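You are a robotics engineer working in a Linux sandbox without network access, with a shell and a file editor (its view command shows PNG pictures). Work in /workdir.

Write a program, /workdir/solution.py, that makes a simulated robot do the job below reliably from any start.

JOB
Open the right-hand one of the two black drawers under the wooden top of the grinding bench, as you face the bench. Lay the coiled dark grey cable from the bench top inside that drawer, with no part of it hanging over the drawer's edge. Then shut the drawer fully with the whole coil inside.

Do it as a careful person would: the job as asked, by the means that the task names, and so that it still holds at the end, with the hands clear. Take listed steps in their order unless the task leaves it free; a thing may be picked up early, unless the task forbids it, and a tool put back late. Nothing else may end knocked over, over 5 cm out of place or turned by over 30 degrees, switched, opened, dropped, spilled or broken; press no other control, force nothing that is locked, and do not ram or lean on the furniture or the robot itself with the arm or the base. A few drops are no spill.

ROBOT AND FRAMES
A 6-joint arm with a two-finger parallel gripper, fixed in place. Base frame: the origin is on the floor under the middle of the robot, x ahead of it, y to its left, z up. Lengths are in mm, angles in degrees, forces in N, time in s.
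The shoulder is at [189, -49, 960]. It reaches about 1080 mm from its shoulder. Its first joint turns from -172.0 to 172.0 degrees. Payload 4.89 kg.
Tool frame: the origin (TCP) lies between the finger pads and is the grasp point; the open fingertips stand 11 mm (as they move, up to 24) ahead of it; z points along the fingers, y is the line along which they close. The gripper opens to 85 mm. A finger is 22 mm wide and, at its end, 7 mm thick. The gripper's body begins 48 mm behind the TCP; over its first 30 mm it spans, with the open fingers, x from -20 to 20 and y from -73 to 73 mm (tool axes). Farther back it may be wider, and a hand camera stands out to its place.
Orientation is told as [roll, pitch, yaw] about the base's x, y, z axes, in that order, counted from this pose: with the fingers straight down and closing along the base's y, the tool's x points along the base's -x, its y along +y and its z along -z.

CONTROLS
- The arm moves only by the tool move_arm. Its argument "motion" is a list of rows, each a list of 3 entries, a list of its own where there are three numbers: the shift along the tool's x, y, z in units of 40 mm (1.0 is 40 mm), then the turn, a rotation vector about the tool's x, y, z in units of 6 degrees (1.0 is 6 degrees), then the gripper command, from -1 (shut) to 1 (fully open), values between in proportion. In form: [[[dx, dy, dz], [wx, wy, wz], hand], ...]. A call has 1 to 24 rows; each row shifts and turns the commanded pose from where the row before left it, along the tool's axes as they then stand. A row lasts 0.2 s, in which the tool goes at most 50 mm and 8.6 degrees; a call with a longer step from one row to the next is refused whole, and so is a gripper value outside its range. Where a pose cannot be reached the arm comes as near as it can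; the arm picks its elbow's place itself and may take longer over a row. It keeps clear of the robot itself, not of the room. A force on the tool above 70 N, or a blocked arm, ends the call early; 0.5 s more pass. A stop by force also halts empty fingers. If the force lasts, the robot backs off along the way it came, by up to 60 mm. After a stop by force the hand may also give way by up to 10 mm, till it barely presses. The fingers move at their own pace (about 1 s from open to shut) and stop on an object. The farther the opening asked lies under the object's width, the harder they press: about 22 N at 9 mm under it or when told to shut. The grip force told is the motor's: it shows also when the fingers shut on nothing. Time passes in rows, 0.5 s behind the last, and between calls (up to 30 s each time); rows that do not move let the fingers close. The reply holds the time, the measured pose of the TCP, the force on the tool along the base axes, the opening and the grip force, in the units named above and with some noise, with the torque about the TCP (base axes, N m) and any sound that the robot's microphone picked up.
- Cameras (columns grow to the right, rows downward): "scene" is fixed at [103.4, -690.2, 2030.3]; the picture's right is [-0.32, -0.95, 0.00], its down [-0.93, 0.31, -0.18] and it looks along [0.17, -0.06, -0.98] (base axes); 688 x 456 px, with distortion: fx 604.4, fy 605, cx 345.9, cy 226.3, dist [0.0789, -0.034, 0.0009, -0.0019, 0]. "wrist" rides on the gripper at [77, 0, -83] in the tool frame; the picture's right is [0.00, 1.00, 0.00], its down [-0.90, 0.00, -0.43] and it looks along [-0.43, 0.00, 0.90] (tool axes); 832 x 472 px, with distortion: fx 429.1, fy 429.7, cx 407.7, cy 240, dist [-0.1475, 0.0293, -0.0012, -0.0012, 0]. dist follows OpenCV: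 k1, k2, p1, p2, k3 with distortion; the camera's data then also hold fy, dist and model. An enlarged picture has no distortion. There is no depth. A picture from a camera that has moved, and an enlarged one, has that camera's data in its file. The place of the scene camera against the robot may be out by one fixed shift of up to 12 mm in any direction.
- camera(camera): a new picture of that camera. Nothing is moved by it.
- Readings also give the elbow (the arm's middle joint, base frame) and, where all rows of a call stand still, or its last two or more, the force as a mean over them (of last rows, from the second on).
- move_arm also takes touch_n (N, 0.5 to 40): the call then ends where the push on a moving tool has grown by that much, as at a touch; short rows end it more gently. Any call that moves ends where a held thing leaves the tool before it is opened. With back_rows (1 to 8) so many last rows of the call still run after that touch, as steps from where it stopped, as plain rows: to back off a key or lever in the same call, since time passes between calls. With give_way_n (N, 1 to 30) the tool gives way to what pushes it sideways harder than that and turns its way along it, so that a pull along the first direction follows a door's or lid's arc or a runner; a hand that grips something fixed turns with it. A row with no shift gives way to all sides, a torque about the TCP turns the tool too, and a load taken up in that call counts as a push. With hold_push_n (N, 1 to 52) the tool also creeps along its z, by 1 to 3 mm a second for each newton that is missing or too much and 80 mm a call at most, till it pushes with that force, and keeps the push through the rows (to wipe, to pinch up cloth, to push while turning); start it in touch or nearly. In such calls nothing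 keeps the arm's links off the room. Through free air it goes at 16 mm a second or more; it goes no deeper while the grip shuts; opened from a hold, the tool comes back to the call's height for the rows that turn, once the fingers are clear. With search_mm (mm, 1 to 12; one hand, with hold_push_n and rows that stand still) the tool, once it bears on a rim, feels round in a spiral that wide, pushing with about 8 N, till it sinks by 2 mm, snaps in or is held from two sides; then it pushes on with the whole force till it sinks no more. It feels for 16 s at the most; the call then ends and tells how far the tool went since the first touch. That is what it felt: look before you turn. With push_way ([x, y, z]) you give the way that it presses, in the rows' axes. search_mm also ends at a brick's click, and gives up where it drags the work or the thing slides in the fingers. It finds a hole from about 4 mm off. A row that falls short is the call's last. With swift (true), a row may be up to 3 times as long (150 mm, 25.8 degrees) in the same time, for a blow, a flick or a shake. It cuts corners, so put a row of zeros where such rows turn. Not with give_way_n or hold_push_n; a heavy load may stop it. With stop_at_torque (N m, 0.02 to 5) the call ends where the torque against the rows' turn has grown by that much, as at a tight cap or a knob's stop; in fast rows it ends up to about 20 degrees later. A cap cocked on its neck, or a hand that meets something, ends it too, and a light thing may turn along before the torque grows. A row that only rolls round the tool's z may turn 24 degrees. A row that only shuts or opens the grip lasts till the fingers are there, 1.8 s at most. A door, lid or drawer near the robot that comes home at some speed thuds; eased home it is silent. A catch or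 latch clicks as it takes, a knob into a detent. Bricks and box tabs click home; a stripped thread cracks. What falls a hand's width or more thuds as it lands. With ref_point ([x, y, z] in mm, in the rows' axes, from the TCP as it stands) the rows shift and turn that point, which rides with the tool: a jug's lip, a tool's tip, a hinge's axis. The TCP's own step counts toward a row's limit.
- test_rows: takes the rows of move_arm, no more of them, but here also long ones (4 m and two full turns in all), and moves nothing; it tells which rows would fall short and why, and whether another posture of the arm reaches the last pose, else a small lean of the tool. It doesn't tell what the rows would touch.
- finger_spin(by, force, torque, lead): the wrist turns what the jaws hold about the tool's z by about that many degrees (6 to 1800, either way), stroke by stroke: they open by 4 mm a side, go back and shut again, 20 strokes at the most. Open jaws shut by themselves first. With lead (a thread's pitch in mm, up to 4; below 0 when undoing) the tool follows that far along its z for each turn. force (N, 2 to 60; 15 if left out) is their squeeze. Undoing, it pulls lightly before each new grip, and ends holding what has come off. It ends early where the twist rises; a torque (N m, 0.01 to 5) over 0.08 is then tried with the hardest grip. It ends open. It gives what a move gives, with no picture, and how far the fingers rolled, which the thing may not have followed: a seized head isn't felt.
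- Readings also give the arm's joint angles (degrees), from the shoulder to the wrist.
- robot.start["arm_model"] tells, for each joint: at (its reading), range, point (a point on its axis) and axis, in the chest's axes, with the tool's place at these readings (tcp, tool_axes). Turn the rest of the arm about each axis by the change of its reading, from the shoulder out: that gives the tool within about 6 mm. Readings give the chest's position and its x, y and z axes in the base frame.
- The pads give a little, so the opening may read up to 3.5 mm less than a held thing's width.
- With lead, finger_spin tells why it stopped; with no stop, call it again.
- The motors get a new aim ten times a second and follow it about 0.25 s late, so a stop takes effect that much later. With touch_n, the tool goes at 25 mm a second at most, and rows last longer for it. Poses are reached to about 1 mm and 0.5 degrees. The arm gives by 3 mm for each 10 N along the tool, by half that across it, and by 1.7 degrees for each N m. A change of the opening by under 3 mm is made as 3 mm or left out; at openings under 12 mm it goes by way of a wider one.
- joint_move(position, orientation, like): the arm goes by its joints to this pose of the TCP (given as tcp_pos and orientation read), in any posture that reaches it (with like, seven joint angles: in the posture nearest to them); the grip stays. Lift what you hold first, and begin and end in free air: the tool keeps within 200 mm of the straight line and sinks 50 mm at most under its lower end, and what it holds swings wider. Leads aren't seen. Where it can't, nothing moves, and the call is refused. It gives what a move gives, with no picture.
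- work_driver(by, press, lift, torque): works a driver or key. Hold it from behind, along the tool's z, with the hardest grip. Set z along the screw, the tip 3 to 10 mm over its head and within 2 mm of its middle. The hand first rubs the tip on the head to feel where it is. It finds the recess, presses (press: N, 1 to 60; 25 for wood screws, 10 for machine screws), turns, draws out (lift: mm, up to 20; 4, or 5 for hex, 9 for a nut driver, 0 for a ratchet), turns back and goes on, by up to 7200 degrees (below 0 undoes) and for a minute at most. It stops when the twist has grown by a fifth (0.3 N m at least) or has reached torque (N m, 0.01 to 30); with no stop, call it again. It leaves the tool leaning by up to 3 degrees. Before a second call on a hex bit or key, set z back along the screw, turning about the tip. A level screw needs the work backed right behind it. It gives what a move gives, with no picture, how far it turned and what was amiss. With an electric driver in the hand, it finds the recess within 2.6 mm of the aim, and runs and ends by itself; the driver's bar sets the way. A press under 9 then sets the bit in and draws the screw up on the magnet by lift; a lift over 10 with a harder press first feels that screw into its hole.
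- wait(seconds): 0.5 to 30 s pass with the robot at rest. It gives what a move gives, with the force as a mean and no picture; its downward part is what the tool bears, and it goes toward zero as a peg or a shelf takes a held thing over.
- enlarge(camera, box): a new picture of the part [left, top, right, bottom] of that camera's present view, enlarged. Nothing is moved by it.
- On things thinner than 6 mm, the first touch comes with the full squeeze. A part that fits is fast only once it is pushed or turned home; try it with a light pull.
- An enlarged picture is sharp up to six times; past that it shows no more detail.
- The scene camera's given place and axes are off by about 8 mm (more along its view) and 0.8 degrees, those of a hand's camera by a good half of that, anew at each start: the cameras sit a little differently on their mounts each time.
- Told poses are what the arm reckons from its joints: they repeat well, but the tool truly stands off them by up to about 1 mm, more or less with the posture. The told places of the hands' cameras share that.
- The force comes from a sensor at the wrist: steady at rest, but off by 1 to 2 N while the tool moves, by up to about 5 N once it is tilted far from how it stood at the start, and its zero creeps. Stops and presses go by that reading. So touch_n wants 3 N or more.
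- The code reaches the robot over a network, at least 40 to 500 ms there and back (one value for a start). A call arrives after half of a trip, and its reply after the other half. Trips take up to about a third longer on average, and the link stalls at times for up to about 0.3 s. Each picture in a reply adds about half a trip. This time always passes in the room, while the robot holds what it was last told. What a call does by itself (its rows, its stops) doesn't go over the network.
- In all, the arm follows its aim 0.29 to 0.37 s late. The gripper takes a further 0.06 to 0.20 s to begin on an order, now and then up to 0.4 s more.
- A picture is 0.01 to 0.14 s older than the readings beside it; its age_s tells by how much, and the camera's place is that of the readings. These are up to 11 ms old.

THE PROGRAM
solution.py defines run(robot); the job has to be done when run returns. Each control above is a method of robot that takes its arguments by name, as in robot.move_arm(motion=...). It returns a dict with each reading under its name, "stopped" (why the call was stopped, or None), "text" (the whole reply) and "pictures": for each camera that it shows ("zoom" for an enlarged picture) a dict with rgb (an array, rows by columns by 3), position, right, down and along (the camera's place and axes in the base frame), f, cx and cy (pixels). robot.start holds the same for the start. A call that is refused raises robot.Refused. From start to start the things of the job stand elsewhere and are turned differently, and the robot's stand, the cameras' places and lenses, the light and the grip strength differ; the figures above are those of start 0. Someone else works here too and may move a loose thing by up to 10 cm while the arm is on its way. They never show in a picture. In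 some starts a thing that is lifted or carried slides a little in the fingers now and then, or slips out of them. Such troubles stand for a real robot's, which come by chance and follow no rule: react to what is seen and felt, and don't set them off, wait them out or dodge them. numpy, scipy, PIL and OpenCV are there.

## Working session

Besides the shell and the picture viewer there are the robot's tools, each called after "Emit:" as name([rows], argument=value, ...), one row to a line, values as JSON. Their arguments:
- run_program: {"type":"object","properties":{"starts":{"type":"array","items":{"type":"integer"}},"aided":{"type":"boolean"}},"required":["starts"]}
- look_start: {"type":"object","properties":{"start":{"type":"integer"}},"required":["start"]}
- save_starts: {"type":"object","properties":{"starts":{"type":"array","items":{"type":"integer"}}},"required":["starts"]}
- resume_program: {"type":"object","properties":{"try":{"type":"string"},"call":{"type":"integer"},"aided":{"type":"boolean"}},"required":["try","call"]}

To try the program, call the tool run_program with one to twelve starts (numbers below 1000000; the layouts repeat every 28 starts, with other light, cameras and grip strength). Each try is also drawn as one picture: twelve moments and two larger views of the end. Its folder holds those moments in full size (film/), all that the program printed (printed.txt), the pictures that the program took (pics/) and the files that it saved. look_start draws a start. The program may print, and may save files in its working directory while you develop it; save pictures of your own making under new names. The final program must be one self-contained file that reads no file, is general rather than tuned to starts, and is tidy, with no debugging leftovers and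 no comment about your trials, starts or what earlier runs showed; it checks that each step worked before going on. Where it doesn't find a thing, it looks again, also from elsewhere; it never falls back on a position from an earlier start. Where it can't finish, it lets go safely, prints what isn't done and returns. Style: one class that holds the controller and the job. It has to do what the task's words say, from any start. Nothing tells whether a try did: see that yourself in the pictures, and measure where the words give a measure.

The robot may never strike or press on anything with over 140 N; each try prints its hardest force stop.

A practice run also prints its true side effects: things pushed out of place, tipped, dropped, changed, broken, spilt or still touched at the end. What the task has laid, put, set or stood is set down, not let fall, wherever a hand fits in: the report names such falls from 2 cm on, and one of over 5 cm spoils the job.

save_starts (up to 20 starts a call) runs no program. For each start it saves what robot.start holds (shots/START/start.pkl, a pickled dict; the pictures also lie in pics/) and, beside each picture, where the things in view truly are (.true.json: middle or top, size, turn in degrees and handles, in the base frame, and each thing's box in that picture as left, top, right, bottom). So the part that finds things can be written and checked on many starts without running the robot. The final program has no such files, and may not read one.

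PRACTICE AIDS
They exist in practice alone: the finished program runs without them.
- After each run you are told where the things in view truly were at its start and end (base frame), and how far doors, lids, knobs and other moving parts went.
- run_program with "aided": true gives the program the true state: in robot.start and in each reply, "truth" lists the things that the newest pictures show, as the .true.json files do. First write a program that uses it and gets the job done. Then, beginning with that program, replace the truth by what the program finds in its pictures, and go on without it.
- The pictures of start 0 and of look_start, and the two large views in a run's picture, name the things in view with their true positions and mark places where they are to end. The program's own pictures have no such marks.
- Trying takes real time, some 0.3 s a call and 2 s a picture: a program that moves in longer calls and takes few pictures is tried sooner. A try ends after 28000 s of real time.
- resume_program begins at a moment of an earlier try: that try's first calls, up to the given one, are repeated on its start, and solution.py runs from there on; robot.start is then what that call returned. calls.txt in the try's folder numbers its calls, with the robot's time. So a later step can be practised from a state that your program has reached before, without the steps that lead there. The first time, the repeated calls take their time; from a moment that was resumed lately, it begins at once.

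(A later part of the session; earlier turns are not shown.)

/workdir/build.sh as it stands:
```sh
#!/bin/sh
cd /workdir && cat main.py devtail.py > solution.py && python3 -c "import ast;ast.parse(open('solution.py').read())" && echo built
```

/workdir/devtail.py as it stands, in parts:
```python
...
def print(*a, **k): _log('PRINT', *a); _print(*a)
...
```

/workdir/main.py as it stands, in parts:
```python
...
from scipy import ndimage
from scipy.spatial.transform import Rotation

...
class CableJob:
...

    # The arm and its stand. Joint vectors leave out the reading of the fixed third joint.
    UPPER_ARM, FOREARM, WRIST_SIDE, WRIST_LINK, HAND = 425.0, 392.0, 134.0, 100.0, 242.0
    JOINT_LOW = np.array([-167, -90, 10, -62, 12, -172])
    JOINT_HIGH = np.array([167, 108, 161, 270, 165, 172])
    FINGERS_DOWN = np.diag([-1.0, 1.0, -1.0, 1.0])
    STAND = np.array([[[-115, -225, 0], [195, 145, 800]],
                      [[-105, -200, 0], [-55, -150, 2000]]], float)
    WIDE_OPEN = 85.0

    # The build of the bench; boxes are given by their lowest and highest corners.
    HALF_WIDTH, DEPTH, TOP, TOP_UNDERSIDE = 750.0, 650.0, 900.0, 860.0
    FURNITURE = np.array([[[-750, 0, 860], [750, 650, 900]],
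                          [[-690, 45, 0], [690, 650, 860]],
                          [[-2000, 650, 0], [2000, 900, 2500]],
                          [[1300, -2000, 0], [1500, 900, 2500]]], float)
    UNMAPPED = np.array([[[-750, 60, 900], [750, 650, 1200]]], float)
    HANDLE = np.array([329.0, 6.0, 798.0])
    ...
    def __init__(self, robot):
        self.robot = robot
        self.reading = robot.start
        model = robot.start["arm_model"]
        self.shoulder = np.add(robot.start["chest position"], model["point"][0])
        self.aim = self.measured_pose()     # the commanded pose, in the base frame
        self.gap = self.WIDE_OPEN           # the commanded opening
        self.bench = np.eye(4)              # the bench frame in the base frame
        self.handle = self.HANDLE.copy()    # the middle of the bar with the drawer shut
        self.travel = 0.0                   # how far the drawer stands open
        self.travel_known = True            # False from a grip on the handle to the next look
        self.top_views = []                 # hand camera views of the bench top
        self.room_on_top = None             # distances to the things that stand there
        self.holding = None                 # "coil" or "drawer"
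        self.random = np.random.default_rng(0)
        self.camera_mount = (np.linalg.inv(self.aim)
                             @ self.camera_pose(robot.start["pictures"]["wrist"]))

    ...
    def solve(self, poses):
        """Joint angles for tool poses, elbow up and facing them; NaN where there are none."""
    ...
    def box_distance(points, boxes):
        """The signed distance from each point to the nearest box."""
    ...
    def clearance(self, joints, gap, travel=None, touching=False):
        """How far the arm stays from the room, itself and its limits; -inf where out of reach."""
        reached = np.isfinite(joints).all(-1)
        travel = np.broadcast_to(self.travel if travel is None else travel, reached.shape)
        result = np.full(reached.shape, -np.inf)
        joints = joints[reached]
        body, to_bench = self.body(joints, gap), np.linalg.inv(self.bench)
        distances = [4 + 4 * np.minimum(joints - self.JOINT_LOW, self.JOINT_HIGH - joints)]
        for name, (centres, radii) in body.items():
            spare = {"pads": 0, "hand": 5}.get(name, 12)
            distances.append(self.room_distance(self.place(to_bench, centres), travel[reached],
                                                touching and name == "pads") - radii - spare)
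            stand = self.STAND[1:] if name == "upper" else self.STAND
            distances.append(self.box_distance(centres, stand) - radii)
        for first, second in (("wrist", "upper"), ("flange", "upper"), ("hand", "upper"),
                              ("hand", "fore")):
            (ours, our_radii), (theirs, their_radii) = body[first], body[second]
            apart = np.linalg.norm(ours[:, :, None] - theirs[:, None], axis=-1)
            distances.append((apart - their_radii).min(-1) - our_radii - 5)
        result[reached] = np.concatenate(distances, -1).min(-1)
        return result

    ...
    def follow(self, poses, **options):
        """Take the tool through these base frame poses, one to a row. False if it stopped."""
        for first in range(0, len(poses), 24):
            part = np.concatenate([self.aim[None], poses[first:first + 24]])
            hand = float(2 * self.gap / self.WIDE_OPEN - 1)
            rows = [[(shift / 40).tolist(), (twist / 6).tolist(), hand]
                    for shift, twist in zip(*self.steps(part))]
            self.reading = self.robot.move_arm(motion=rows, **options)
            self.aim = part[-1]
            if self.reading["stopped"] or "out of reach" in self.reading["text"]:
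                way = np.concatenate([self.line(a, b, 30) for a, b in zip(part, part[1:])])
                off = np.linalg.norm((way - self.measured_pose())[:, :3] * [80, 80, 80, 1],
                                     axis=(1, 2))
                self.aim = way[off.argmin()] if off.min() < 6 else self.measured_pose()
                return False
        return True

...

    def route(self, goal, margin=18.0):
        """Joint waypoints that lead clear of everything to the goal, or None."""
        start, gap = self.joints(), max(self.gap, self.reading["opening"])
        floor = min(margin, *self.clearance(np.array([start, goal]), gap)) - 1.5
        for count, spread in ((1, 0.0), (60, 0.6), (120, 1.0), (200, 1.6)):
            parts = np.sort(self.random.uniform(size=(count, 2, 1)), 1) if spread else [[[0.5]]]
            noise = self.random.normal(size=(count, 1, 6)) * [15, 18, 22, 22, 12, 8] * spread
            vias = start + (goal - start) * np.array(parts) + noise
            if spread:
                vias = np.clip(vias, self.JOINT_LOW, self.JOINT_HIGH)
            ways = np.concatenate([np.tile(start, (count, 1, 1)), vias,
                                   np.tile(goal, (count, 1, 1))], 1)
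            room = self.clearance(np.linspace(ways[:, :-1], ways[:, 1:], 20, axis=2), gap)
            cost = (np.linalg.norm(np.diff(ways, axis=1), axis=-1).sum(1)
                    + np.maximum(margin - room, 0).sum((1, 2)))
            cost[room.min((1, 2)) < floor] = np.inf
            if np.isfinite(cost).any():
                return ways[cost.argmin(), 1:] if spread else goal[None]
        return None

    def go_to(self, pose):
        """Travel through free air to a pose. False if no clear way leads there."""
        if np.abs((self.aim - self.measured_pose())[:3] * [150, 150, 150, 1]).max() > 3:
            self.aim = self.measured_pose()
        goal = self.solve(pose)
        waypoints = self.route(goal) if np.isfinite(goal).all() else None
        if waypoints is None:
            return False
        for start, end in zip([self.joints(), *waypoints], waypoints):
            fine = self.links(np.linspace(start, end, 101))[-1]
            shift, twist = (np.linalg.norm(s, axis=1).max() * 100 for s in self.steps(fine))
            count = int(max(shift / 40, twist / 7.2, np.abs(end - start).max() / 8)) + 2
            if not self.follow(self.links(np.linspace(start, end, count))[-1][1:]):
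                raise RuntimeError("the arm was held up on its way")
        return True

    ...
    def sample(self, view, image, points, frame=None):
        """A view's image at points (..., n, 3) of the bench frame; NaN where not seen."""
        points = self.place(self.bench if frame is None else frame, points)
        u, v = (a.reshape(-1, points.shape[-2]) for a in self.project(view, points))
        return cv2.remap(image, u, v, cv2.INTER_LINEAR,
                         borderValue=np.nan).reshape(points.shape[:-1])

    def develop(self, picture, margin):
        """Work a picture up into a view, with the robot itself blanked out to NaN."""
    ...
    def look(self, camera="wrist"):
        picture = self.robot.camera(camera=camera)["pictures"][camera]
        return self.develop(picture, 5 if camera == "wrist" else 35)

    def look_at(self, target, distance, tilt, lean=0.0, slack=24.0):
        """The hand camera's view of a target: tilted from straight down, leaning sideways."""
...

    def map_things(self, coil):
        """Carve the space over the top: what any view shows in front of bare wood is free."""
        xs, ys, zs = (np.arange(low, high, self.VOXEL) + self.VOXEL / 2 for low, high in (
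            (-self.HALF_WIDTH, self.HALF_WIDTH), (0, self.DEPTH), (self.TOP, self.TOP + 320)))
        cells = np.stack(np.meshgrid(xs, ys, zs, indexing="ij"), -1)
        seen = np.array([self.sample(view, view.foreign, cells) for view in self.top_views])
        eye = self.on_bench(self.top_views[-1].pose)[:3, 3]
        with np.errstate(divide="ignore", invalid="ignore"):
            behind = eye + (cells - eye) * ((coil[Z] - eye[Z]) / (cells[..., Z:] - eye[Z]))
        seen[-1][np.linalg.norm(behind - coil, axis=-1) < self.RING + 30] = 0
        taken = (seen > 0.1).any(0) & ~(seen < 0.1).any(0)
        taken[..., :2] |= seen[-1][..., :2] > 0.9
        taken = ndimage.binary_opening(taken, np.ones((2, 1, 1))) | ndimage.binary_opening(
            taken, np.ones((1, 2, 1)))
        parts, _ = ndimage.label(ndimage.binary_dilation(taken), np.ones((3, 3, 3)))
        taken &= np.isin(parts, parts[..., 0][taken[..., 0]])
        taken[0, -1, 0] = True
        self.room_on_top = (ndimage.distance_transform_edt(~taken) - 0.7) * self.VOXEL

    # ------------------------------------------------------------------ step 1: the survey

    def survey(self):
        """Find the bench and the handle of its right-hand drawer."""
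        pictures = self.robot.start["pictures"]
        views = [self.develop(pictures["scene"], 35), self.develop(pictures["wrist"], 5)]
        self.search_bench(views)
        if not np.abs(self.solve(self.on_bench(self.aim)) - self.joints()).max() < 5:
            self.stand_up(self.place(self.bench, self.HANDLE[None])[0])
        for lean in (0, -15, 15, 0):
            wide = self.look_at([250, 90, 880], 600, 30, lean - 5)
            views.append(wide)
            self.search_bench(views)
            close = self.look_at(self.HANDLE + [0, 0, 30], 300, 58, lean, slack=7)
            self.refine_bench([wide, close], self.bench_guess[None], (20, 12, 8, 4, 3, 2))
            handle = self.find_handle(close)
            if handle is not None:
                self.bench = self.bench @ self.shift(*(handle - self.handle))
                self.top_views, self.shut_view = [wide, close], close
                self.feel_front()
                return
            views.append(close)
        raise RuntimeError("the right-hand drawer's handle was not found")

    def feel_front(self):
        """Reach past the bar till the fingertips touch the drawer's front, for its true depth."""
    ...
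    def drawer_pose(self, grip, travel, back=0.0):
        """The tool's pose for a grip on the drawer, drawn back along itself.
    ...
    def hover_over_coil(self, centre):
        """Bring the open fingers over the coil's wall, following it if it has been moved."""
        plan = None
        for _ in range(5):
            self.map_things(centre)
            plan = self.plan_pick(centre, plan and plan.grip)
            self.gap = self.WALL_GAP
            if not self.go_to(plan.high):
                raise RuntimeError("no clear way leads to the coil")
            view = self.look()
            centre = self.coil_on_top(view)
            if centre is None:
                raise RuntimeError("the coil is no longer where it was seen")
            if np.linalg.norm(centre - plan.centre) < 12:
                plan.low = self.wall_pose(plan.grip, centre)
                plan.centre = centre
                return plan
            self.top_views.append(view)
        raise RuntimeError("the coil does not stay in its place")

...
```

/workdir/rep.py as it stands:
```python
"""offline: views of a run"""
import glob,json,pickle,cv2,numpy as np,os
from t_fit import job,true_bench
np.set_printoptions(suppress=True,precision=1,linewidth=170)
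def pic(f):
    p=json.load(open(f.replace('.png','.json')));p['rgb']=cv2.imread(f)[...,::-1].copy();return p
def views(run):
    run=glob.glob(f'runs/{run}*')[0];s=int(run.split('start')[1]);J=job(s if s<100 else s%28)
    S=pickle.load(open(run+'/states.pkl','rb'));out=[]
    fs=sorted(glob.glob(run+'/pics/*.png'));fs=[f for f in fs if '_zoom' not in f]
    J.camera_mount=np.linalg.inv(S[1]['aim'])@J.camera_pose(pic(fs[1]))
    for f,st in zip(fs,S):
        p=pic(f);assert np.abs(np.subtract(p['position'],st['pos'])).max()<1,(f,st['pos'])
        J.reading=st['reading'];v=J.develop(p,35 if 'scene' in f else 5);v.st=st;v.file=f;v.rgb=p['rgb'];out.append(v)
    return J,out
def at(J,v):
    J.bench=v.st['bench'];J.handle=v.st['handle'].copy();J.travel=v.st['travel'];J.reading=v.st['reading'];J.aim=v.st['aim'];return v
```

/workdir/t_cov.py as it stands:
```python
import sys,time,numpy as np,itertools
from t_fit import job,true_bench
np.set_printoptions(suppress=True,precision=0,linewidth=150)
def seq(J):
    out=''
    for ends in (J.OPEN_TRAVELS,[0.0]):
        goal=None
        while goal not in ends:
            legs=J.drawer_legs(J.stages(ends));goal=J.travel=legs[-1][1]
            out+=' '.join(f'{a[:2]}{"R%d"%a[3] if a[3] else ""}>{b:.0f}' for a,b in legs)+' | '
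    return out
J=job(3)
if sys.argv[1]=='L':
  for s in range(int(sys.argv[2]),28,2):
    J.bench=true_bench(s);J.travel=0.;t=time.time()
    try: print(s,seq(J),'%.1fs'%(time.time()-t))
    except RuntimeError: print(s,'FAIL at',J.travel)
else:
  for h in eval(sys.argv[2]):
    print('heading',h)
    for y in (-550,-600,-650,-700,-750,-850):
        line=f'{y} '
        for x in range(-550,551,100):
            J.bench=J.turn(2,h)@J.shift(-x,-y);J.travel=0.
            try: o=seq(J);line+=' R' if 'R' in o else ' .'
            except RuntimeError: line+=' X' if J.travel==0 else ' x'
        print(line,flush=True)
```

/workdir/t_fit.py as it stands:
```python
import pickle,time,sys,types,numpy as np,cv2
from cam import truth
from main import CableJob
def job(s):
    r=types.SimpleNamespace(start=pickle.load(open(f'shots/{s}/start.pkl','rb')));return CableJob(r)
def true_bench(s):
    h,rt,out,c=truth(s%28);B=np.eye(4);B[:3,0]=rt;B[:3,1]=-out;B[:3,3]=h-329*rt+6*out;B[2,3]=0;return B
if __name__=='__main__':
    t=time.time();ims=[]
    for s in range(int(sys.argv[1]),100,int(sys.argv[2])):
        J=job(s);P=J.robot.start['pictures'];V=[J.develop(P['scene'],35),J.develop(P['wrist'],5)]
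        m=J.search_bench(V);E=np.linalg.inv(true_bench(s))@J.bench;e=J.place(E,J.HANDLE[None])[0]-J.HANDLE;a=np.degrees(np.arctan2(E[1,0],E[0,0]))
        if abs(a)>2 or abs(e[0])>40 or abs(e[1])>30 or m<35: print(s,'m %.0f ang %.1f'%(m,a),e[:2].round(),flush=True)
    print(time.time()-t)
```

```bash
cd /workdir && cat > ed.py <<'E'
class Ed:
    def __init__(s,f='main.py'): s.f=f;s.s=open(f).read()
    def cut(s,a,b,new):
        assert s.s.count(a)==1,(a,s.s.count(a))
        i=s.s.index(a);j=s.s.index(b,i+1);s.s=s.s[:i]+new+s.s[j:]
    def rep(s,a,b):
        assert s.s.count(a)==1,(a,s.s.count(a));s.s=s.s.replace(a,b)
    def save(s): open(s.f,'w').write(s.s)
E
python3 - <<'E'
from ed import Ed
e=Ed()
e.cut('    def route(self, goal, margin=18.0):','    def go_to(self','''    def ways_clear(self, starts, stops, ends):
        """Which joint space lines keep their distance; less will do near the route's ends."""
        gap = max(self.gap, self.reading["opening"])
        counts = (np.abs(stops - starts).max(-1) / 3).astype(int) + 2
        joints = np.concatenate([np.linspace(*line) for line in zip(starts, stops, counts)])
        needed = (self.clearance(ends, gap) - 1.5
                  + 0.4 * np.linalg.norm(joints[:, None] - ends, axis=-1)).min(-1)
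        clear = self.clearance(joints, gap) >= np.minimum(needed, self.MARGIN)
        return np.logical_and.reduceat(clear, np.cumsum(counts) - counts)

    def route(self, goal):
        """Joint waypoints that lead clear of everything to the goal, or None."""
        ends = np.array([self.joints(), goal])
        if self.ways_clear(ends[:1], ends[1:], ends)[0]:
            return ends[1:]
        for count in (150, 500):
            parts = np.clip(self.random.uniform(-0.3, 1.3, (count, 1)), 0, 1)
            scatter = (self.random.normal(size=(count, 6)) * [15, 18, 22, 22, 14, 14]
                       * self.random.uniform(0.15, 1.8, (count, 1)))
            nodes = ends[0] + (goal - ends[0]) * parts + scatter
            nodes = np.vstack([ends, nodes[self.ways_clear(nodes, nodes, ends)]])
            lengths = np.linalg.norm(nodes[:, None] - nodes, axis=-1) + 10
            starts, stops = np.divmod(np.arange(2 * len(nodes)), len(nodes))
            for trial in range(200):
                blocked = ~self.ways_clear(nodes[starts], nodes[stops], ends)
                if trial and not blocked.any():
                    return nodes[stops]
                lengths[starts[blocked], stops[blocked]] = np.inf
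                lengths[stops[blocked], starts[blocked]] = np.inf
                onward, way = dijkstra(lengths, indices=1, return_predecessors=True)[1], [0]
                while way[-1] != 1 and way[-1] >= 0:
                    way.append(onward[way[-1]])
                if way[-1] < 0:
                    break
                starts, stops = np.array(way[:-1]), np.array(way[1:])
        return None

''')
e.rep('from scipy.spatial.transform','from scipy.sparse.csgraph import dijkstra\nfrom scipy.spatial.transform')
e.rep('    WIDE_OPEN = 85.0\n','    WIDE_OPEN, MARGIN = 85.0, 18.0\n')
e.rep('''        for first, second in (("wrist", "upper"), ("flange", "upper"), ("hand", "upper"),
                              ("hand", "fore")):
''','''        for first, second, spare in (("wrist", "upper", 5), ("flange", "upper", 10),
                                     ("hand", "upper", 20), ("hand", "fore", 30)):
''')
e.rep('our_radii - 5)\n','''our_radii - spare)
        distances += [np.maximum(2 * np.linalg.norm(joints - posture, axis=-1, keepdims=True) - 16, 0)
                      for posture in self.refused_postures]
''')
e.rep('distances.append(self.box_distance(centres, stand) - radii)','distances.append(self.box_distance(centres, stand) - radii - 4)')
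e.rep('''            if self.reading["stopped"] or "out of reach" in self.reading["text"]:
''','''            fell_short = "out of reach" in self.reading["text"]
            if fell_short:
                self.refused_postures.append(self.joints())
            if fell_short or self.reading["stopped"]:
''')
e.rep('''        self.random = np''','''        self.release_gap = self.BAR_GAP     # the opening at which the hand leaves the drawer
        self.refused_postures = []          # joint angles past which the arm would not go
        self.random = np''')
e.cut('    def map_things(self, coil):','    # ------------------------------------------------------------------ step 1','''    def map_things(self, coil):
        """Carve the space over the top: what any view shows in front of bare wood is free."""
        xs, ys, zs = (np.arange(low, high, self.VOXEL) + self.VOXEL / 2 for low, high in (
            (-self.HALF_WIDTH, self.HALF_WIDTH), (0, self.DEPTH), (self.TOP, self.TOP + 300)))
        cells = np.stack(np.meshgrid(xs, ys, zs, indexing="ij"), -1)
        seen = np.array([self.sample(view, view.foreign, cells) for view in self.top_views])
        taken = (seen > 0.1).any(0) & ~(seen < 0.1).any(0)
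        taken[..., 0] |= seen[-1, ..., 0] > 0.9
        taken[np.linalg.norm(cells - coil, axis=-1) < self.RING + 36] = False
        footing = ndimage.binary_opening(taken[..., 0], np.ones((2, 2)))
        footing[0, -1] = True
        overhang = ndimage.distance_transform_edt(~footing)[..., None] * self.VOXEL
        taken &= overhang < np.minimum(10 + 0.6 * (zs - self.TOP), 110)
        parts, _ = ndimage.label(ndimage.binary_dilation(taken), np.ones((3, 3, 3)))
        taken &= np.isin(parts, parts[..., 0][footing])
        taken[..., 0] = footing
        self.room_on_top = (ndimage.distance_transform_edt(~taken) - 0.7) * self.VOXEL

''')
e.rep('''                self.top_views, self.shut_view = [wide, close], close
                self.feel_front()
''','''                level = self.look_at([230, 250, 1170], 560, 84, slack=12)
                self.top_views, self.shut_view = [wide, level], close
                self.feel_front()
''')
e.rep('return self.develop(picture, 5 if camera == "wrist" else 35)','return self.develop(picture, 3 if camera == "wrist" else 35)')
e.rep('if np.linalg.norm(centre - plan.centre) < 12:','if np.linalg.norm(centre - plan.centre) < 16:')
e.save()
E
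./build.sh; (timeout 500 python3 t_cov.py L 0 > /tmp/a.txt 2>&1 & timeout 500 python3 t_cov.py L 1 > /tmp/b.txt 2>&1; wait); cat /tmp/a.txt /tmp/b.txt | sort -n | grep "FAIL\|^12\|^15\|^2[013]"
cat > t_route.py <<'E'
from rep import *
import time
J=job(21);J.bench=true_bench(21);J.travel=135.;J.reading=dict(J.reading);J.reading['joint angles']=[-80,25,0,96,121,90,-125];J.reading['opening']=50;J.gap=36
g=J.solve(J.drawer_pose(np.array([78,0,1,0.]),135,48))
for i in range(5):
    t=time.time();r=J.route(g);print(None if r is None else r.round(),round(time.time()-t,1))
E
timeout 200 python3 t_route.py
```

```text
built
12 [78. 30.]>35 [44. 20.]>165 | [0. 0.]R-110>290 | [0. 0.]R110>135 | [44. 10.]>29 [78. 20.]>0 |  1.3s
15 [ 78. -20.]>41 [ 44. -30.]>290 | [ 44. -30.]>41 [ 78. -20.]>0 |  0.3s
20 [78.  0.]>62 [52. 20.]>290 | [52. 20.]>62 [78.  0.]>0 |  0.3s
21 [78.  0.]>106 [70.  0.]>165 | [0. 0.]R-110>290 | [0. 0.]R-110>135 | [78.  0.]>106 [78.  0.]>0 |  2.0s
23 [78. 20.]>41 [52. 20.]>290 | [52. 20.]>41 [78. 20.]>0 |  0.3s
[[ -93.    1.   95.  121.   89. -110.]
 [ -95.   37.  133.  143.   91.  -39.]
 [-122.   59.  122.  237.   27.   55.]
 [-120.   60.  122.  232.   19.   52.]] 1.2
[[ -91.   23.  102.  133.   89. -116.]
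 [ -85.   16.  134.  116.   87.  -79.]
 [-124.   74.  110.  218.   27.   46.]
 [-120.   60.  122.  232.   19.   52.]] 0.5
[[-115.   60.   52.  147.  110. -111.]
 [-118.   49.  113.  232.   16.   58.]
 [-120.   60.  122.  232.   19.   52.]] 1.0
[[ -90.   12.  114.  116.   95. -116.]
 [-110.   57.  122.  183.   59.  -24.]
 [-120.   57.  115.  196.   46.   22.]
 [-120.   60.  122.  232.   19.   52.]] 0.8
[[ -86.   23.   82.  129.   92. -111.]
 [-122.   59.   92.  214.   41.   45.]
 [-120.   60.  122.  232.   19.   52.]] 3.8
```

Emit:
run_program(starts=[29,31,33,38,42,45,47,48,50,51,54,56])

```text
start 29: the program ran to its end; ended at 152 s after 61 calls; force stops 0; side effects: none; picture: runs/018_start29/film.png
truly, at the start (base frame, mm): right grinding bench drawer middle [829.0, 488.0, 778.0], slid to 0.0 (shut 0.0, open 415.0); coiled grey lead middle [675.0, 710.0, 911.0], turned 40.0 degrees; masking tape middle [550.0, 505.0, 912.0], turned 180.0 degrees; hand brush middle [100.0, 420.0, 939.0], turned -175.0 degrees; bench grinder switch middle [100.0, 604.0, 928.0], turned to -7.0 degrees (shut -7.0, open 7.0); bench grinder wheels middle [100.0, 680.0, 1025.0], turned to 0.0 degrees (shut 0.0, open 180.0); left grinding bench drawer middle [171.0, 488.0, 778.0], slid to 0.0 (shut 0.0, open 415.0)
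truly, at the end (base frame, mm): right grinding bench drawer middle [829.0, 488.0, 778.0], slid to -0.0 (shut 0.0, open 415.0); masking tape middle [550.0, 505.0, 912.0], turned 180.0 degrees
truly, parts that move: right grinding bench drawer slides from 0 (shut) to 415 (open) mm: 0 at the start, 0 to 287.2 on the way, -0 at the end; bench grinder switch turns from -7 (shut) to 7 (open) degrees: -7 at the start, -7 to -7 on the way, -7 at the end; bench grinder wheels turns from 0 (shut) to 180 (open) degrees: 0 at the start, 0 to 0 on the way, 0 at the end; left grinding bench drawer slides from 0 (shut) to 415 (open) mm: 0 at the start, 0 to 0 on the way, 0 at the end
The coil lies in the right-hand drawer, and the drawer is shut.

start 31: the program ran to its end; ended at 258 s after 132 calls; force stops 0; side effects: none; picture: runs/018_start31/film.png
truly, at the start (base frame, mm): right grinding bench drawer middle [888.0, -329.0, 778.0], slid to 0.0 (shut 0.0, open 415.0); coiled grey lead middle [992.0, -191.0, 911.0], turned 143.0 degrees
truly, at the end (base frame, mm): right grinding bench drawer middle [602.0, -329.0, 778.0], slid to 286.9 (shut 0.0, open 415.0); coiled grey lead middle [1030.0, -234.0, 911.0], turned 152.0 degrees; right grinding bench drawer inside top [702.0, -329.0, 747.0], turned -90.0 degrees; masking tape middle [850.0, 68.0, 912.0], turned 90.0 degrees; cordless drill middle [952.0, -504.0, 1011.0], turned 110.0 degrees
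truly, parts that move: right grinding bench drawer slides from 0 (shut) to 415 (open) mm: 0 at the start, 0 to 286.9 on the way, 286.9 at the end
Trouble while trying to lay the coil in it: the fingers did not close round the coil's wall.
Trouble while trying to lay the coil in it: the fingers did not close round the coil's wall.
Trouble while trying to lay the coil in it: the fingers did not close round the coil's wall.
Trouble while trying to lay the coil in it: the fingers did not close round the coil's wall.
Trouble while trying to lay the coil in it: the fingers did not close round the coil's wall.
Trouble while trying to lay the coil in it: the fingers did not close round the coil's wall.
Trouble while trying to lay the coil in it: the fingers did not close round the coil's wall.
Not done: lay the coil in it, shut it.

start 33: the program ran to its end; ended at 183 s after 73 calls; force stops 0; side effects: none; picture: runs/018_start33/film.png
truly, at the start (base frame, mm): right grinding bench drawer middle [171.0, -988.0, 778.0], slid to 0.0 (shut 0.0, open 415.0); coiled grey lead middle [220.0, -911.0, 911.0], turned 94.0 degrees
truly, at the end (base frame, mm): right grinding bench drawer middle [171.0, -988.0, 778.0], slid to 0.0 (shut 0.0, open 415.0); masking tape middle [420.0, -950.0, 912.0], turned 0.0 degrees; cordless drill middle [-4.0, -1052.0, 1011.0], turned 20.0 degrees
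truly, parts that move: right grinding bench drawer slides from 0 (shut) to 415 (open) mm: 0 at the start, 0 to 288 on the way, 0 at the end
The coil lies in the right-hand drawer, and the drawer is shut.

start 38: the program ran to its end; ended at 188 s after 75 calls; force stops 0; side effects: none; picture: runs/018_start38/film.png
truly, at the start (base frame, mm): right grinding bench drawer middle [431.0, -896.0, 778.0], slid to 0.0 (shut 0.0, open 415.0); coiled grey lead middle [605.0, -781.0, 911.0], turned 35.0 degrees
truly, at the end (base frame, mm): right grinding bench drawer middle [431.0, -896.0, 778.0], slid to -0.0 (shut 0.0, open 415.0); masking tape middle [546.0, -617.0, 912.0], turned 45.0 degrees
truly, parts that move: right grinding bench drawer slides from 0 (shut) to 415 (open) mm: 0 at the start, 0 to 288.1 on the way, -0 at the end
The coil lies in the right-hand drawer, and the drawer is shut.

start 42: the program ran to its end; ended at 235 s after 96 calls; force stops 2, the hardest at 89 N; side effects: none; picture: runs/018_start42/film.png
truly, at the start (base frame, mm): right grinding bench drawer middle [396.0, -932.0, 778.0], slid to 0.0 (shut 0.0, open 415.0); coiled grey lead middle [478.0, -793.0, 911.0], turned 103.0 degrees
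truly, at the end (base frame, mm): right grinding bench drawer middle [396.0, -932.0, 778.0], slid to -0.0 (shut 0.0, open 415.0)
truly, parts that move: right grinding bench drawer slides from 0 (shut) to 415 (open) mm: 0 at the start, 0 to 286.7 on the way, -0 at the end
Trouble while trying to find the drawer: the arm was held up on its way.
Trouble while trying to find the drawer: the arm was held up on its way.
The coil lies in the right-hand drawer, and the drawer is shut.

start 45: the program ran to its end; ended at 148 s after 62 calls; force stops 0; side effects: none; picture: runs/018_start45/film.png
truly, at the start (base frame, mm): right grinding bench drawer middle [379.0, 938.0, 778.0], slid to 0.0 (shut 0.0, open 415.0); coiled grey lead middle [219.0, 882.0, 911.0], turned 30.0 degrees
truly, at the end (base frame, mm): right grinding bench drawer middle [379.0, 938.0, 778.0], slid to -0.0 (shut 0.0, open 415.0); cordless drill middle [555.0, 1001.0, 1011.0], turned -160.0 degrees
truly, parts that move: right grinding bench drawer slides from 0 (shut) to 415 (open) mm: 0 at the start, 0 to 289.4 on the way, -0 at the end
The coil lies in the right-hand drawer, and the drawer is shut.

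start 47: the program ran to its end; ended at 175 s after 73 calls; force stops 1, the hardest at 74 N; side effects: none; picture: runs/018_start47/film.png
truly, at the start (base frame, mm): right grinding bench drawer middle [431.0, -967.0, 778.0], slid to 0.0 (shut 0.0, open 415.0); coiled grey lead middle [441.0, -832.0, 911.0], turned -117.0 degrees
truly, at the end (base frame, mm): right grinding bench drawer middle [431.0, -967.0, 778.0], slid to 0.0 (shut 0.0, open 415.0); masking tape middle [527.0, -668.0, 912.0], turned 45.0 degrees; cordless drill middle [352.0, -1135.0, 1011.0], turned 65.0 degrees
truly, parts that move: right grinding bench drawer slides from 0 (shut) to 415 (open) mm: 0 at the start, 0 to 288 on the way, 0 at the end
Trouble while trying to find the drawer: the arm was held up on its way.
The coil lies in the right-hand drawer, and the drawer is shut.

start 48: the program ran to its end; ended at 214 s after 104 calls; force stops 0; side effects: none; picture: runs/018_start48/film.png
truly, at the start (base frame, mm): right grinding bench drawer middle [719.0, 396.0, 778.0], slid to 0.0 (shut 0.0, open 415.0); coiled grey lead middle [875.0, 596.0, 911.0], turned 70.0 degrees
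truly, at the end (base frame, mm): right grinding bench drawer middle [516.0, 192.0, 778.0], slid to 287.9 (shut 0.0, open 415.0); coiled grey lead middle [557.0, 147.0, 758.0], turned 37.0 degrees; cordless drill middle [888.0, 316.0, 1011.0], turned 155.0 degrees; lid middle [1096.0, 318.0, 1133.0], turned -55.0 degrees
truly, parts that move: right grinding bench drawer slides from 0 (shut) to 415 (open) mm: 0 at the start, 0 to 287.9 on the way, 287.9 at the end
Trouble while trying to lay the coil in it: the coil did not get down to the drawer's floor.
Trouble while trying to lay the coil in it: no grip on the coil is in reach and clear of other things.
Trouble while trying to lay the coil in it: no grip on the coil is in reach and clear of other things.
Trouble while trying to lay the coil in it: no grip on the coil is in reach and clear of other things.
Trouble while trying to lay the coil in it: no grip on the coil is in reach and clear of other things.
Trouble while trying to lay the coil in it: no grip on the coil is in reach and clear of other things.
Trouble while trying to lay the coil in it: no grip on the coil is in reach and clear of other things.
Not done: lay the coil in it, shut it.

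start 50: the program ran to its end; ended at 186 s after 75 calls; force stops 0; side effects: none; picture: runs/018_start50/film.png
truly, at the start (base frame, mm): right grinding bench drawer middle [431.0, -896.0, 778.0], slid to 0.0 (shut 0.0, open 415.0); coiled grey lead middle [354.0, -798.0, 911.0], turned -59.0 degrees
truly, at the end (base frame, mm): right grinding bench drawer middle [431.0, -896.0, 778.0], slid to 0.0 (shut 0.0, open 415.0)
truly, parts that move: right grinding bench drawer slides from 0 (shut) to 415 (open) mm: 0 at the start, 0 to 287.6 on the way, 0 at the end
The coil lies in the right-hand drawer, and the drawer is shut.

start 51: the program ran to its end; ended at 168 s after 65 calls; force stops 0; side effects: none; picture: runs/018_start51/film.png
truly, at the start (base frame, mm): right grinding bench drawer middle [838.0, -179.0, 778.0], slid to 0.0 (shut 0.0, open 415.0); coiled grey lead middle [1044.0, -107.0, 911.0], turned 148.0 degrees
truly, at the end (base frame, mm): right grinding bench drawer middle [838.0, -179.0, 778.0], slid to 0.0 (shut 0.0, open 415.0); cordless drill middle [902.0, -354.0, 1011.0], turned 110.0 degrees
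truly, parts that move: right grinding bench drawer slides from 0 (shut) to 415 (open) mm: 0 at the start, 0 to 288 on the way, 0 at the end
The coil lies in the right-hand drawer, and the drawer is shut.

start 54: the program ran to its end; ended at 173 s after 74 calls; force stops 0; side effects: none; picture: runs/018_start54/film.png
truly, at the start (base frame, mm): right grinding bench drawer middle [396.0, -932.0, 778.0], slid to 0.0 (shut 0.0, open 415.0); coiled grey lead middle [429.0, -869.0, 911.0], turned -126.0 degrees
truly, at the end (base frame, mm): right grinding bench drawer middle [396.0, -932.0, 778.0], slid to 0.0 (shut 0.0, open 415.0); masking tape middle [619.0, -653.0, 912.0], turned 45.0 degrees
truly, parts that move: right grinding bench drawer slides from 0 (shut) to 415 (open) mm: 0 at the start, 0 to 287.4 on the way, 0 at the end
The coil lies in the right-hand drawer, and the drawer is shut.

start 56: the program ran to its end; ended at 178 s after 70 calls; force stops 0; side effects: none; picture: runs/018_start56/film.png
truly, at the start (base frame, mm): right grinding bench drawer middle [431.0, -967.0, 778.0], slid to 0.0 (shut 0.0, open 415.0); coiled grey lead middle [399.0, -870.0, 911.0], turned -107.0 degrees
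truly, at the end (base frame, mm): right grinding bench drawer middle [431.0, -967.0, 778.0], slid to 0.0 (shut 0.0, open 415.0); masking tape middle [578.0, -719.0, 912.0], turned 45.0 degrees; cordless drill middle [351.0, -1135.0, 1011.0], turned 65.0 degrees
truly, parts that move: right grinding bench drawer slides from 0 (shut) to 415 (open) mm: 0 at the start, 0 to 287.4 on the way, 0 at the end
The coil lies in the right-hand drawer, and the drawer is shut.
```

```bash
cd /workdir; ls; wc main.py; cat build.sh; cat devtail.py
```

```text
build.sh
cam.py
devtail.py
dry.py
ed.py
fit.py
lib.py
main.py
mont.py
ov.py
pics
rep.py
runs
shots
solution.py
start0
summ.py
t_cov.py
t_dbg.py
t_fit.py
t_map.py
t_plan.py
t_route.py
viz
wood.py
 1035  6295 55900 main.py
#!/bin/sh
cd /workdir && cat main.py devtail.py > solution.py && python3 -c "import ast;ast.parse(open('solution.py').read())" && echo built


# ---- development only
import os, threading, time, functools
_t = threading.Timer(900, lambda: os._exit(3)); _t.daemon = True; _t.start()
np.set_printoptions(suppress=True, precision=1, linewidth=170)
_print = print
_logf = open('log.txt', 'w')
def _log(*a, **k): _print(*a, file=_logf, flush=True)
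def print(*a, **k): _log('PRINT', *a); _print(*a)
def _fmt(x):
    if isinstance(x, SimpleNamespace): return 'NS' + (f' grip {x.grip} c {x.centre} drop {x.in_drawer[:3,3]}' if hasattr(x, 'grip') else '')
    if isinstance(x, np.ndarray) and x.shape == (4, 4): return f'P{x[:3,3]}'
    if isinstance(x, np.ndarray) and x.size > 12: return f'arr{x.shape}'
    if isinstance(x, (list, tuple)): return '[' + ', '.join(map(_fmt, x)) + ']'
    if isinstance(x, (float, np.floating)): return f'{x:.2f}'
    return 'fn' if callable(x) else str(x)
def _wrap(name):
    f = getattr(CableJob, name)
    @functools.wraps(f)
    def g(self, *a, **k):
        t = time.process_time()
        try: r = f(self, *a, **k)
        except Exception as e:
            _log(f'  ! {name}: {type(e).__name__} {e}'); raise
        _log(f'  = {name}({", ".join(map(_fmt, a))}) -> {_fmt(r)}  [{time.process_time()-t:.1f}s] travel {self.travel:.1f}', flush=True)
        return r
    setattr(CableJob, name, g)
for _n in ('search_bench refine_bench find_handle bar_depth drawer_travel ring_search coil_on_top coil_in_drawer map_things survey drawer_legs '
           'take_drawer change_grip slide_drawer leave_drawer shut_gap open_drawer shut_drawer plan_pick hover_over_coil grip_coil carry_coil stow_coil '
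           'look_at feel_front stand_up let_go set_coil_down locate_coil held_coil lay_down').split():
    if hasattr(CableJob, _n): _wrap(_n)
import pickle
_states = []
_dev = CableJob.develop
def _develop(self, picture, margin):
    _states.append(dict(pos=list(picture['position']), bench=self.bench.copy(), handle=self.handle.copy(), travel=self.travel, aim=self.aim.copy(),
                        reading={k: v for k, v in self.reading.items() if k in ('tcp_pos', 'orientation', 'joint angles', 'opening', 'ft_force')}))
    pickle.dump(_states, open('states.pkl', 'wb'))
    return _dev(self, picture, margin)
CableJob.develop = _develop
class _Spy:
    def __init__(s, r): s._r = r; s.start = r.start; s.Refused = r.Refused; s.n = 0; s.job = None
    def __getattr__(s, name):
        f = getattr(s._r, name)
        def g(**k):
            r = f(**k); s.n += 1; J = s.job
            if 'tcp_pos' in r and J is not None:
                B = np.linalg.inv(J.bench); p = B[:3, :3] @ r['tcp_pos'] + B[:3, 3]
                o = {a: b for a, b in k.items() if a not in ('motion', 'position', 'orientation', 'like')}
                _log(f"#{s.n} t{r['time_s']:.0f} {name} {len(k.get('motion', []))} {o or ''} p{p} F{B[:3,:3] @ r['ft_force']} op {r['opening']} gf {r['grasp_force']} q{np.delete(np.round(r['joint angles']),2).astype(int)}"
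                      + (f" STOP {r['stopped'][:70]}" if r['stopped'] else '') + ''.join(' TXT ' + l for l in r['text'].split('\n') if any(w in l for w in ('sound', 'reach', 'short', 'left the'))), flush=True)
            else: _log(f'#{s.n} {name} {k}')
            return r
        return g
def run(robot):
    s = _Spy(robot); s.job = CableJob(s)
    try: s.job.run()
    finally:
        J = s.job; _log('BENCH', J.bench[:2, 0].tolist(), J.bench[:2, 3].tolist(), 'handle(base)', J.place(J.bench, J.handle[None])[0])
```

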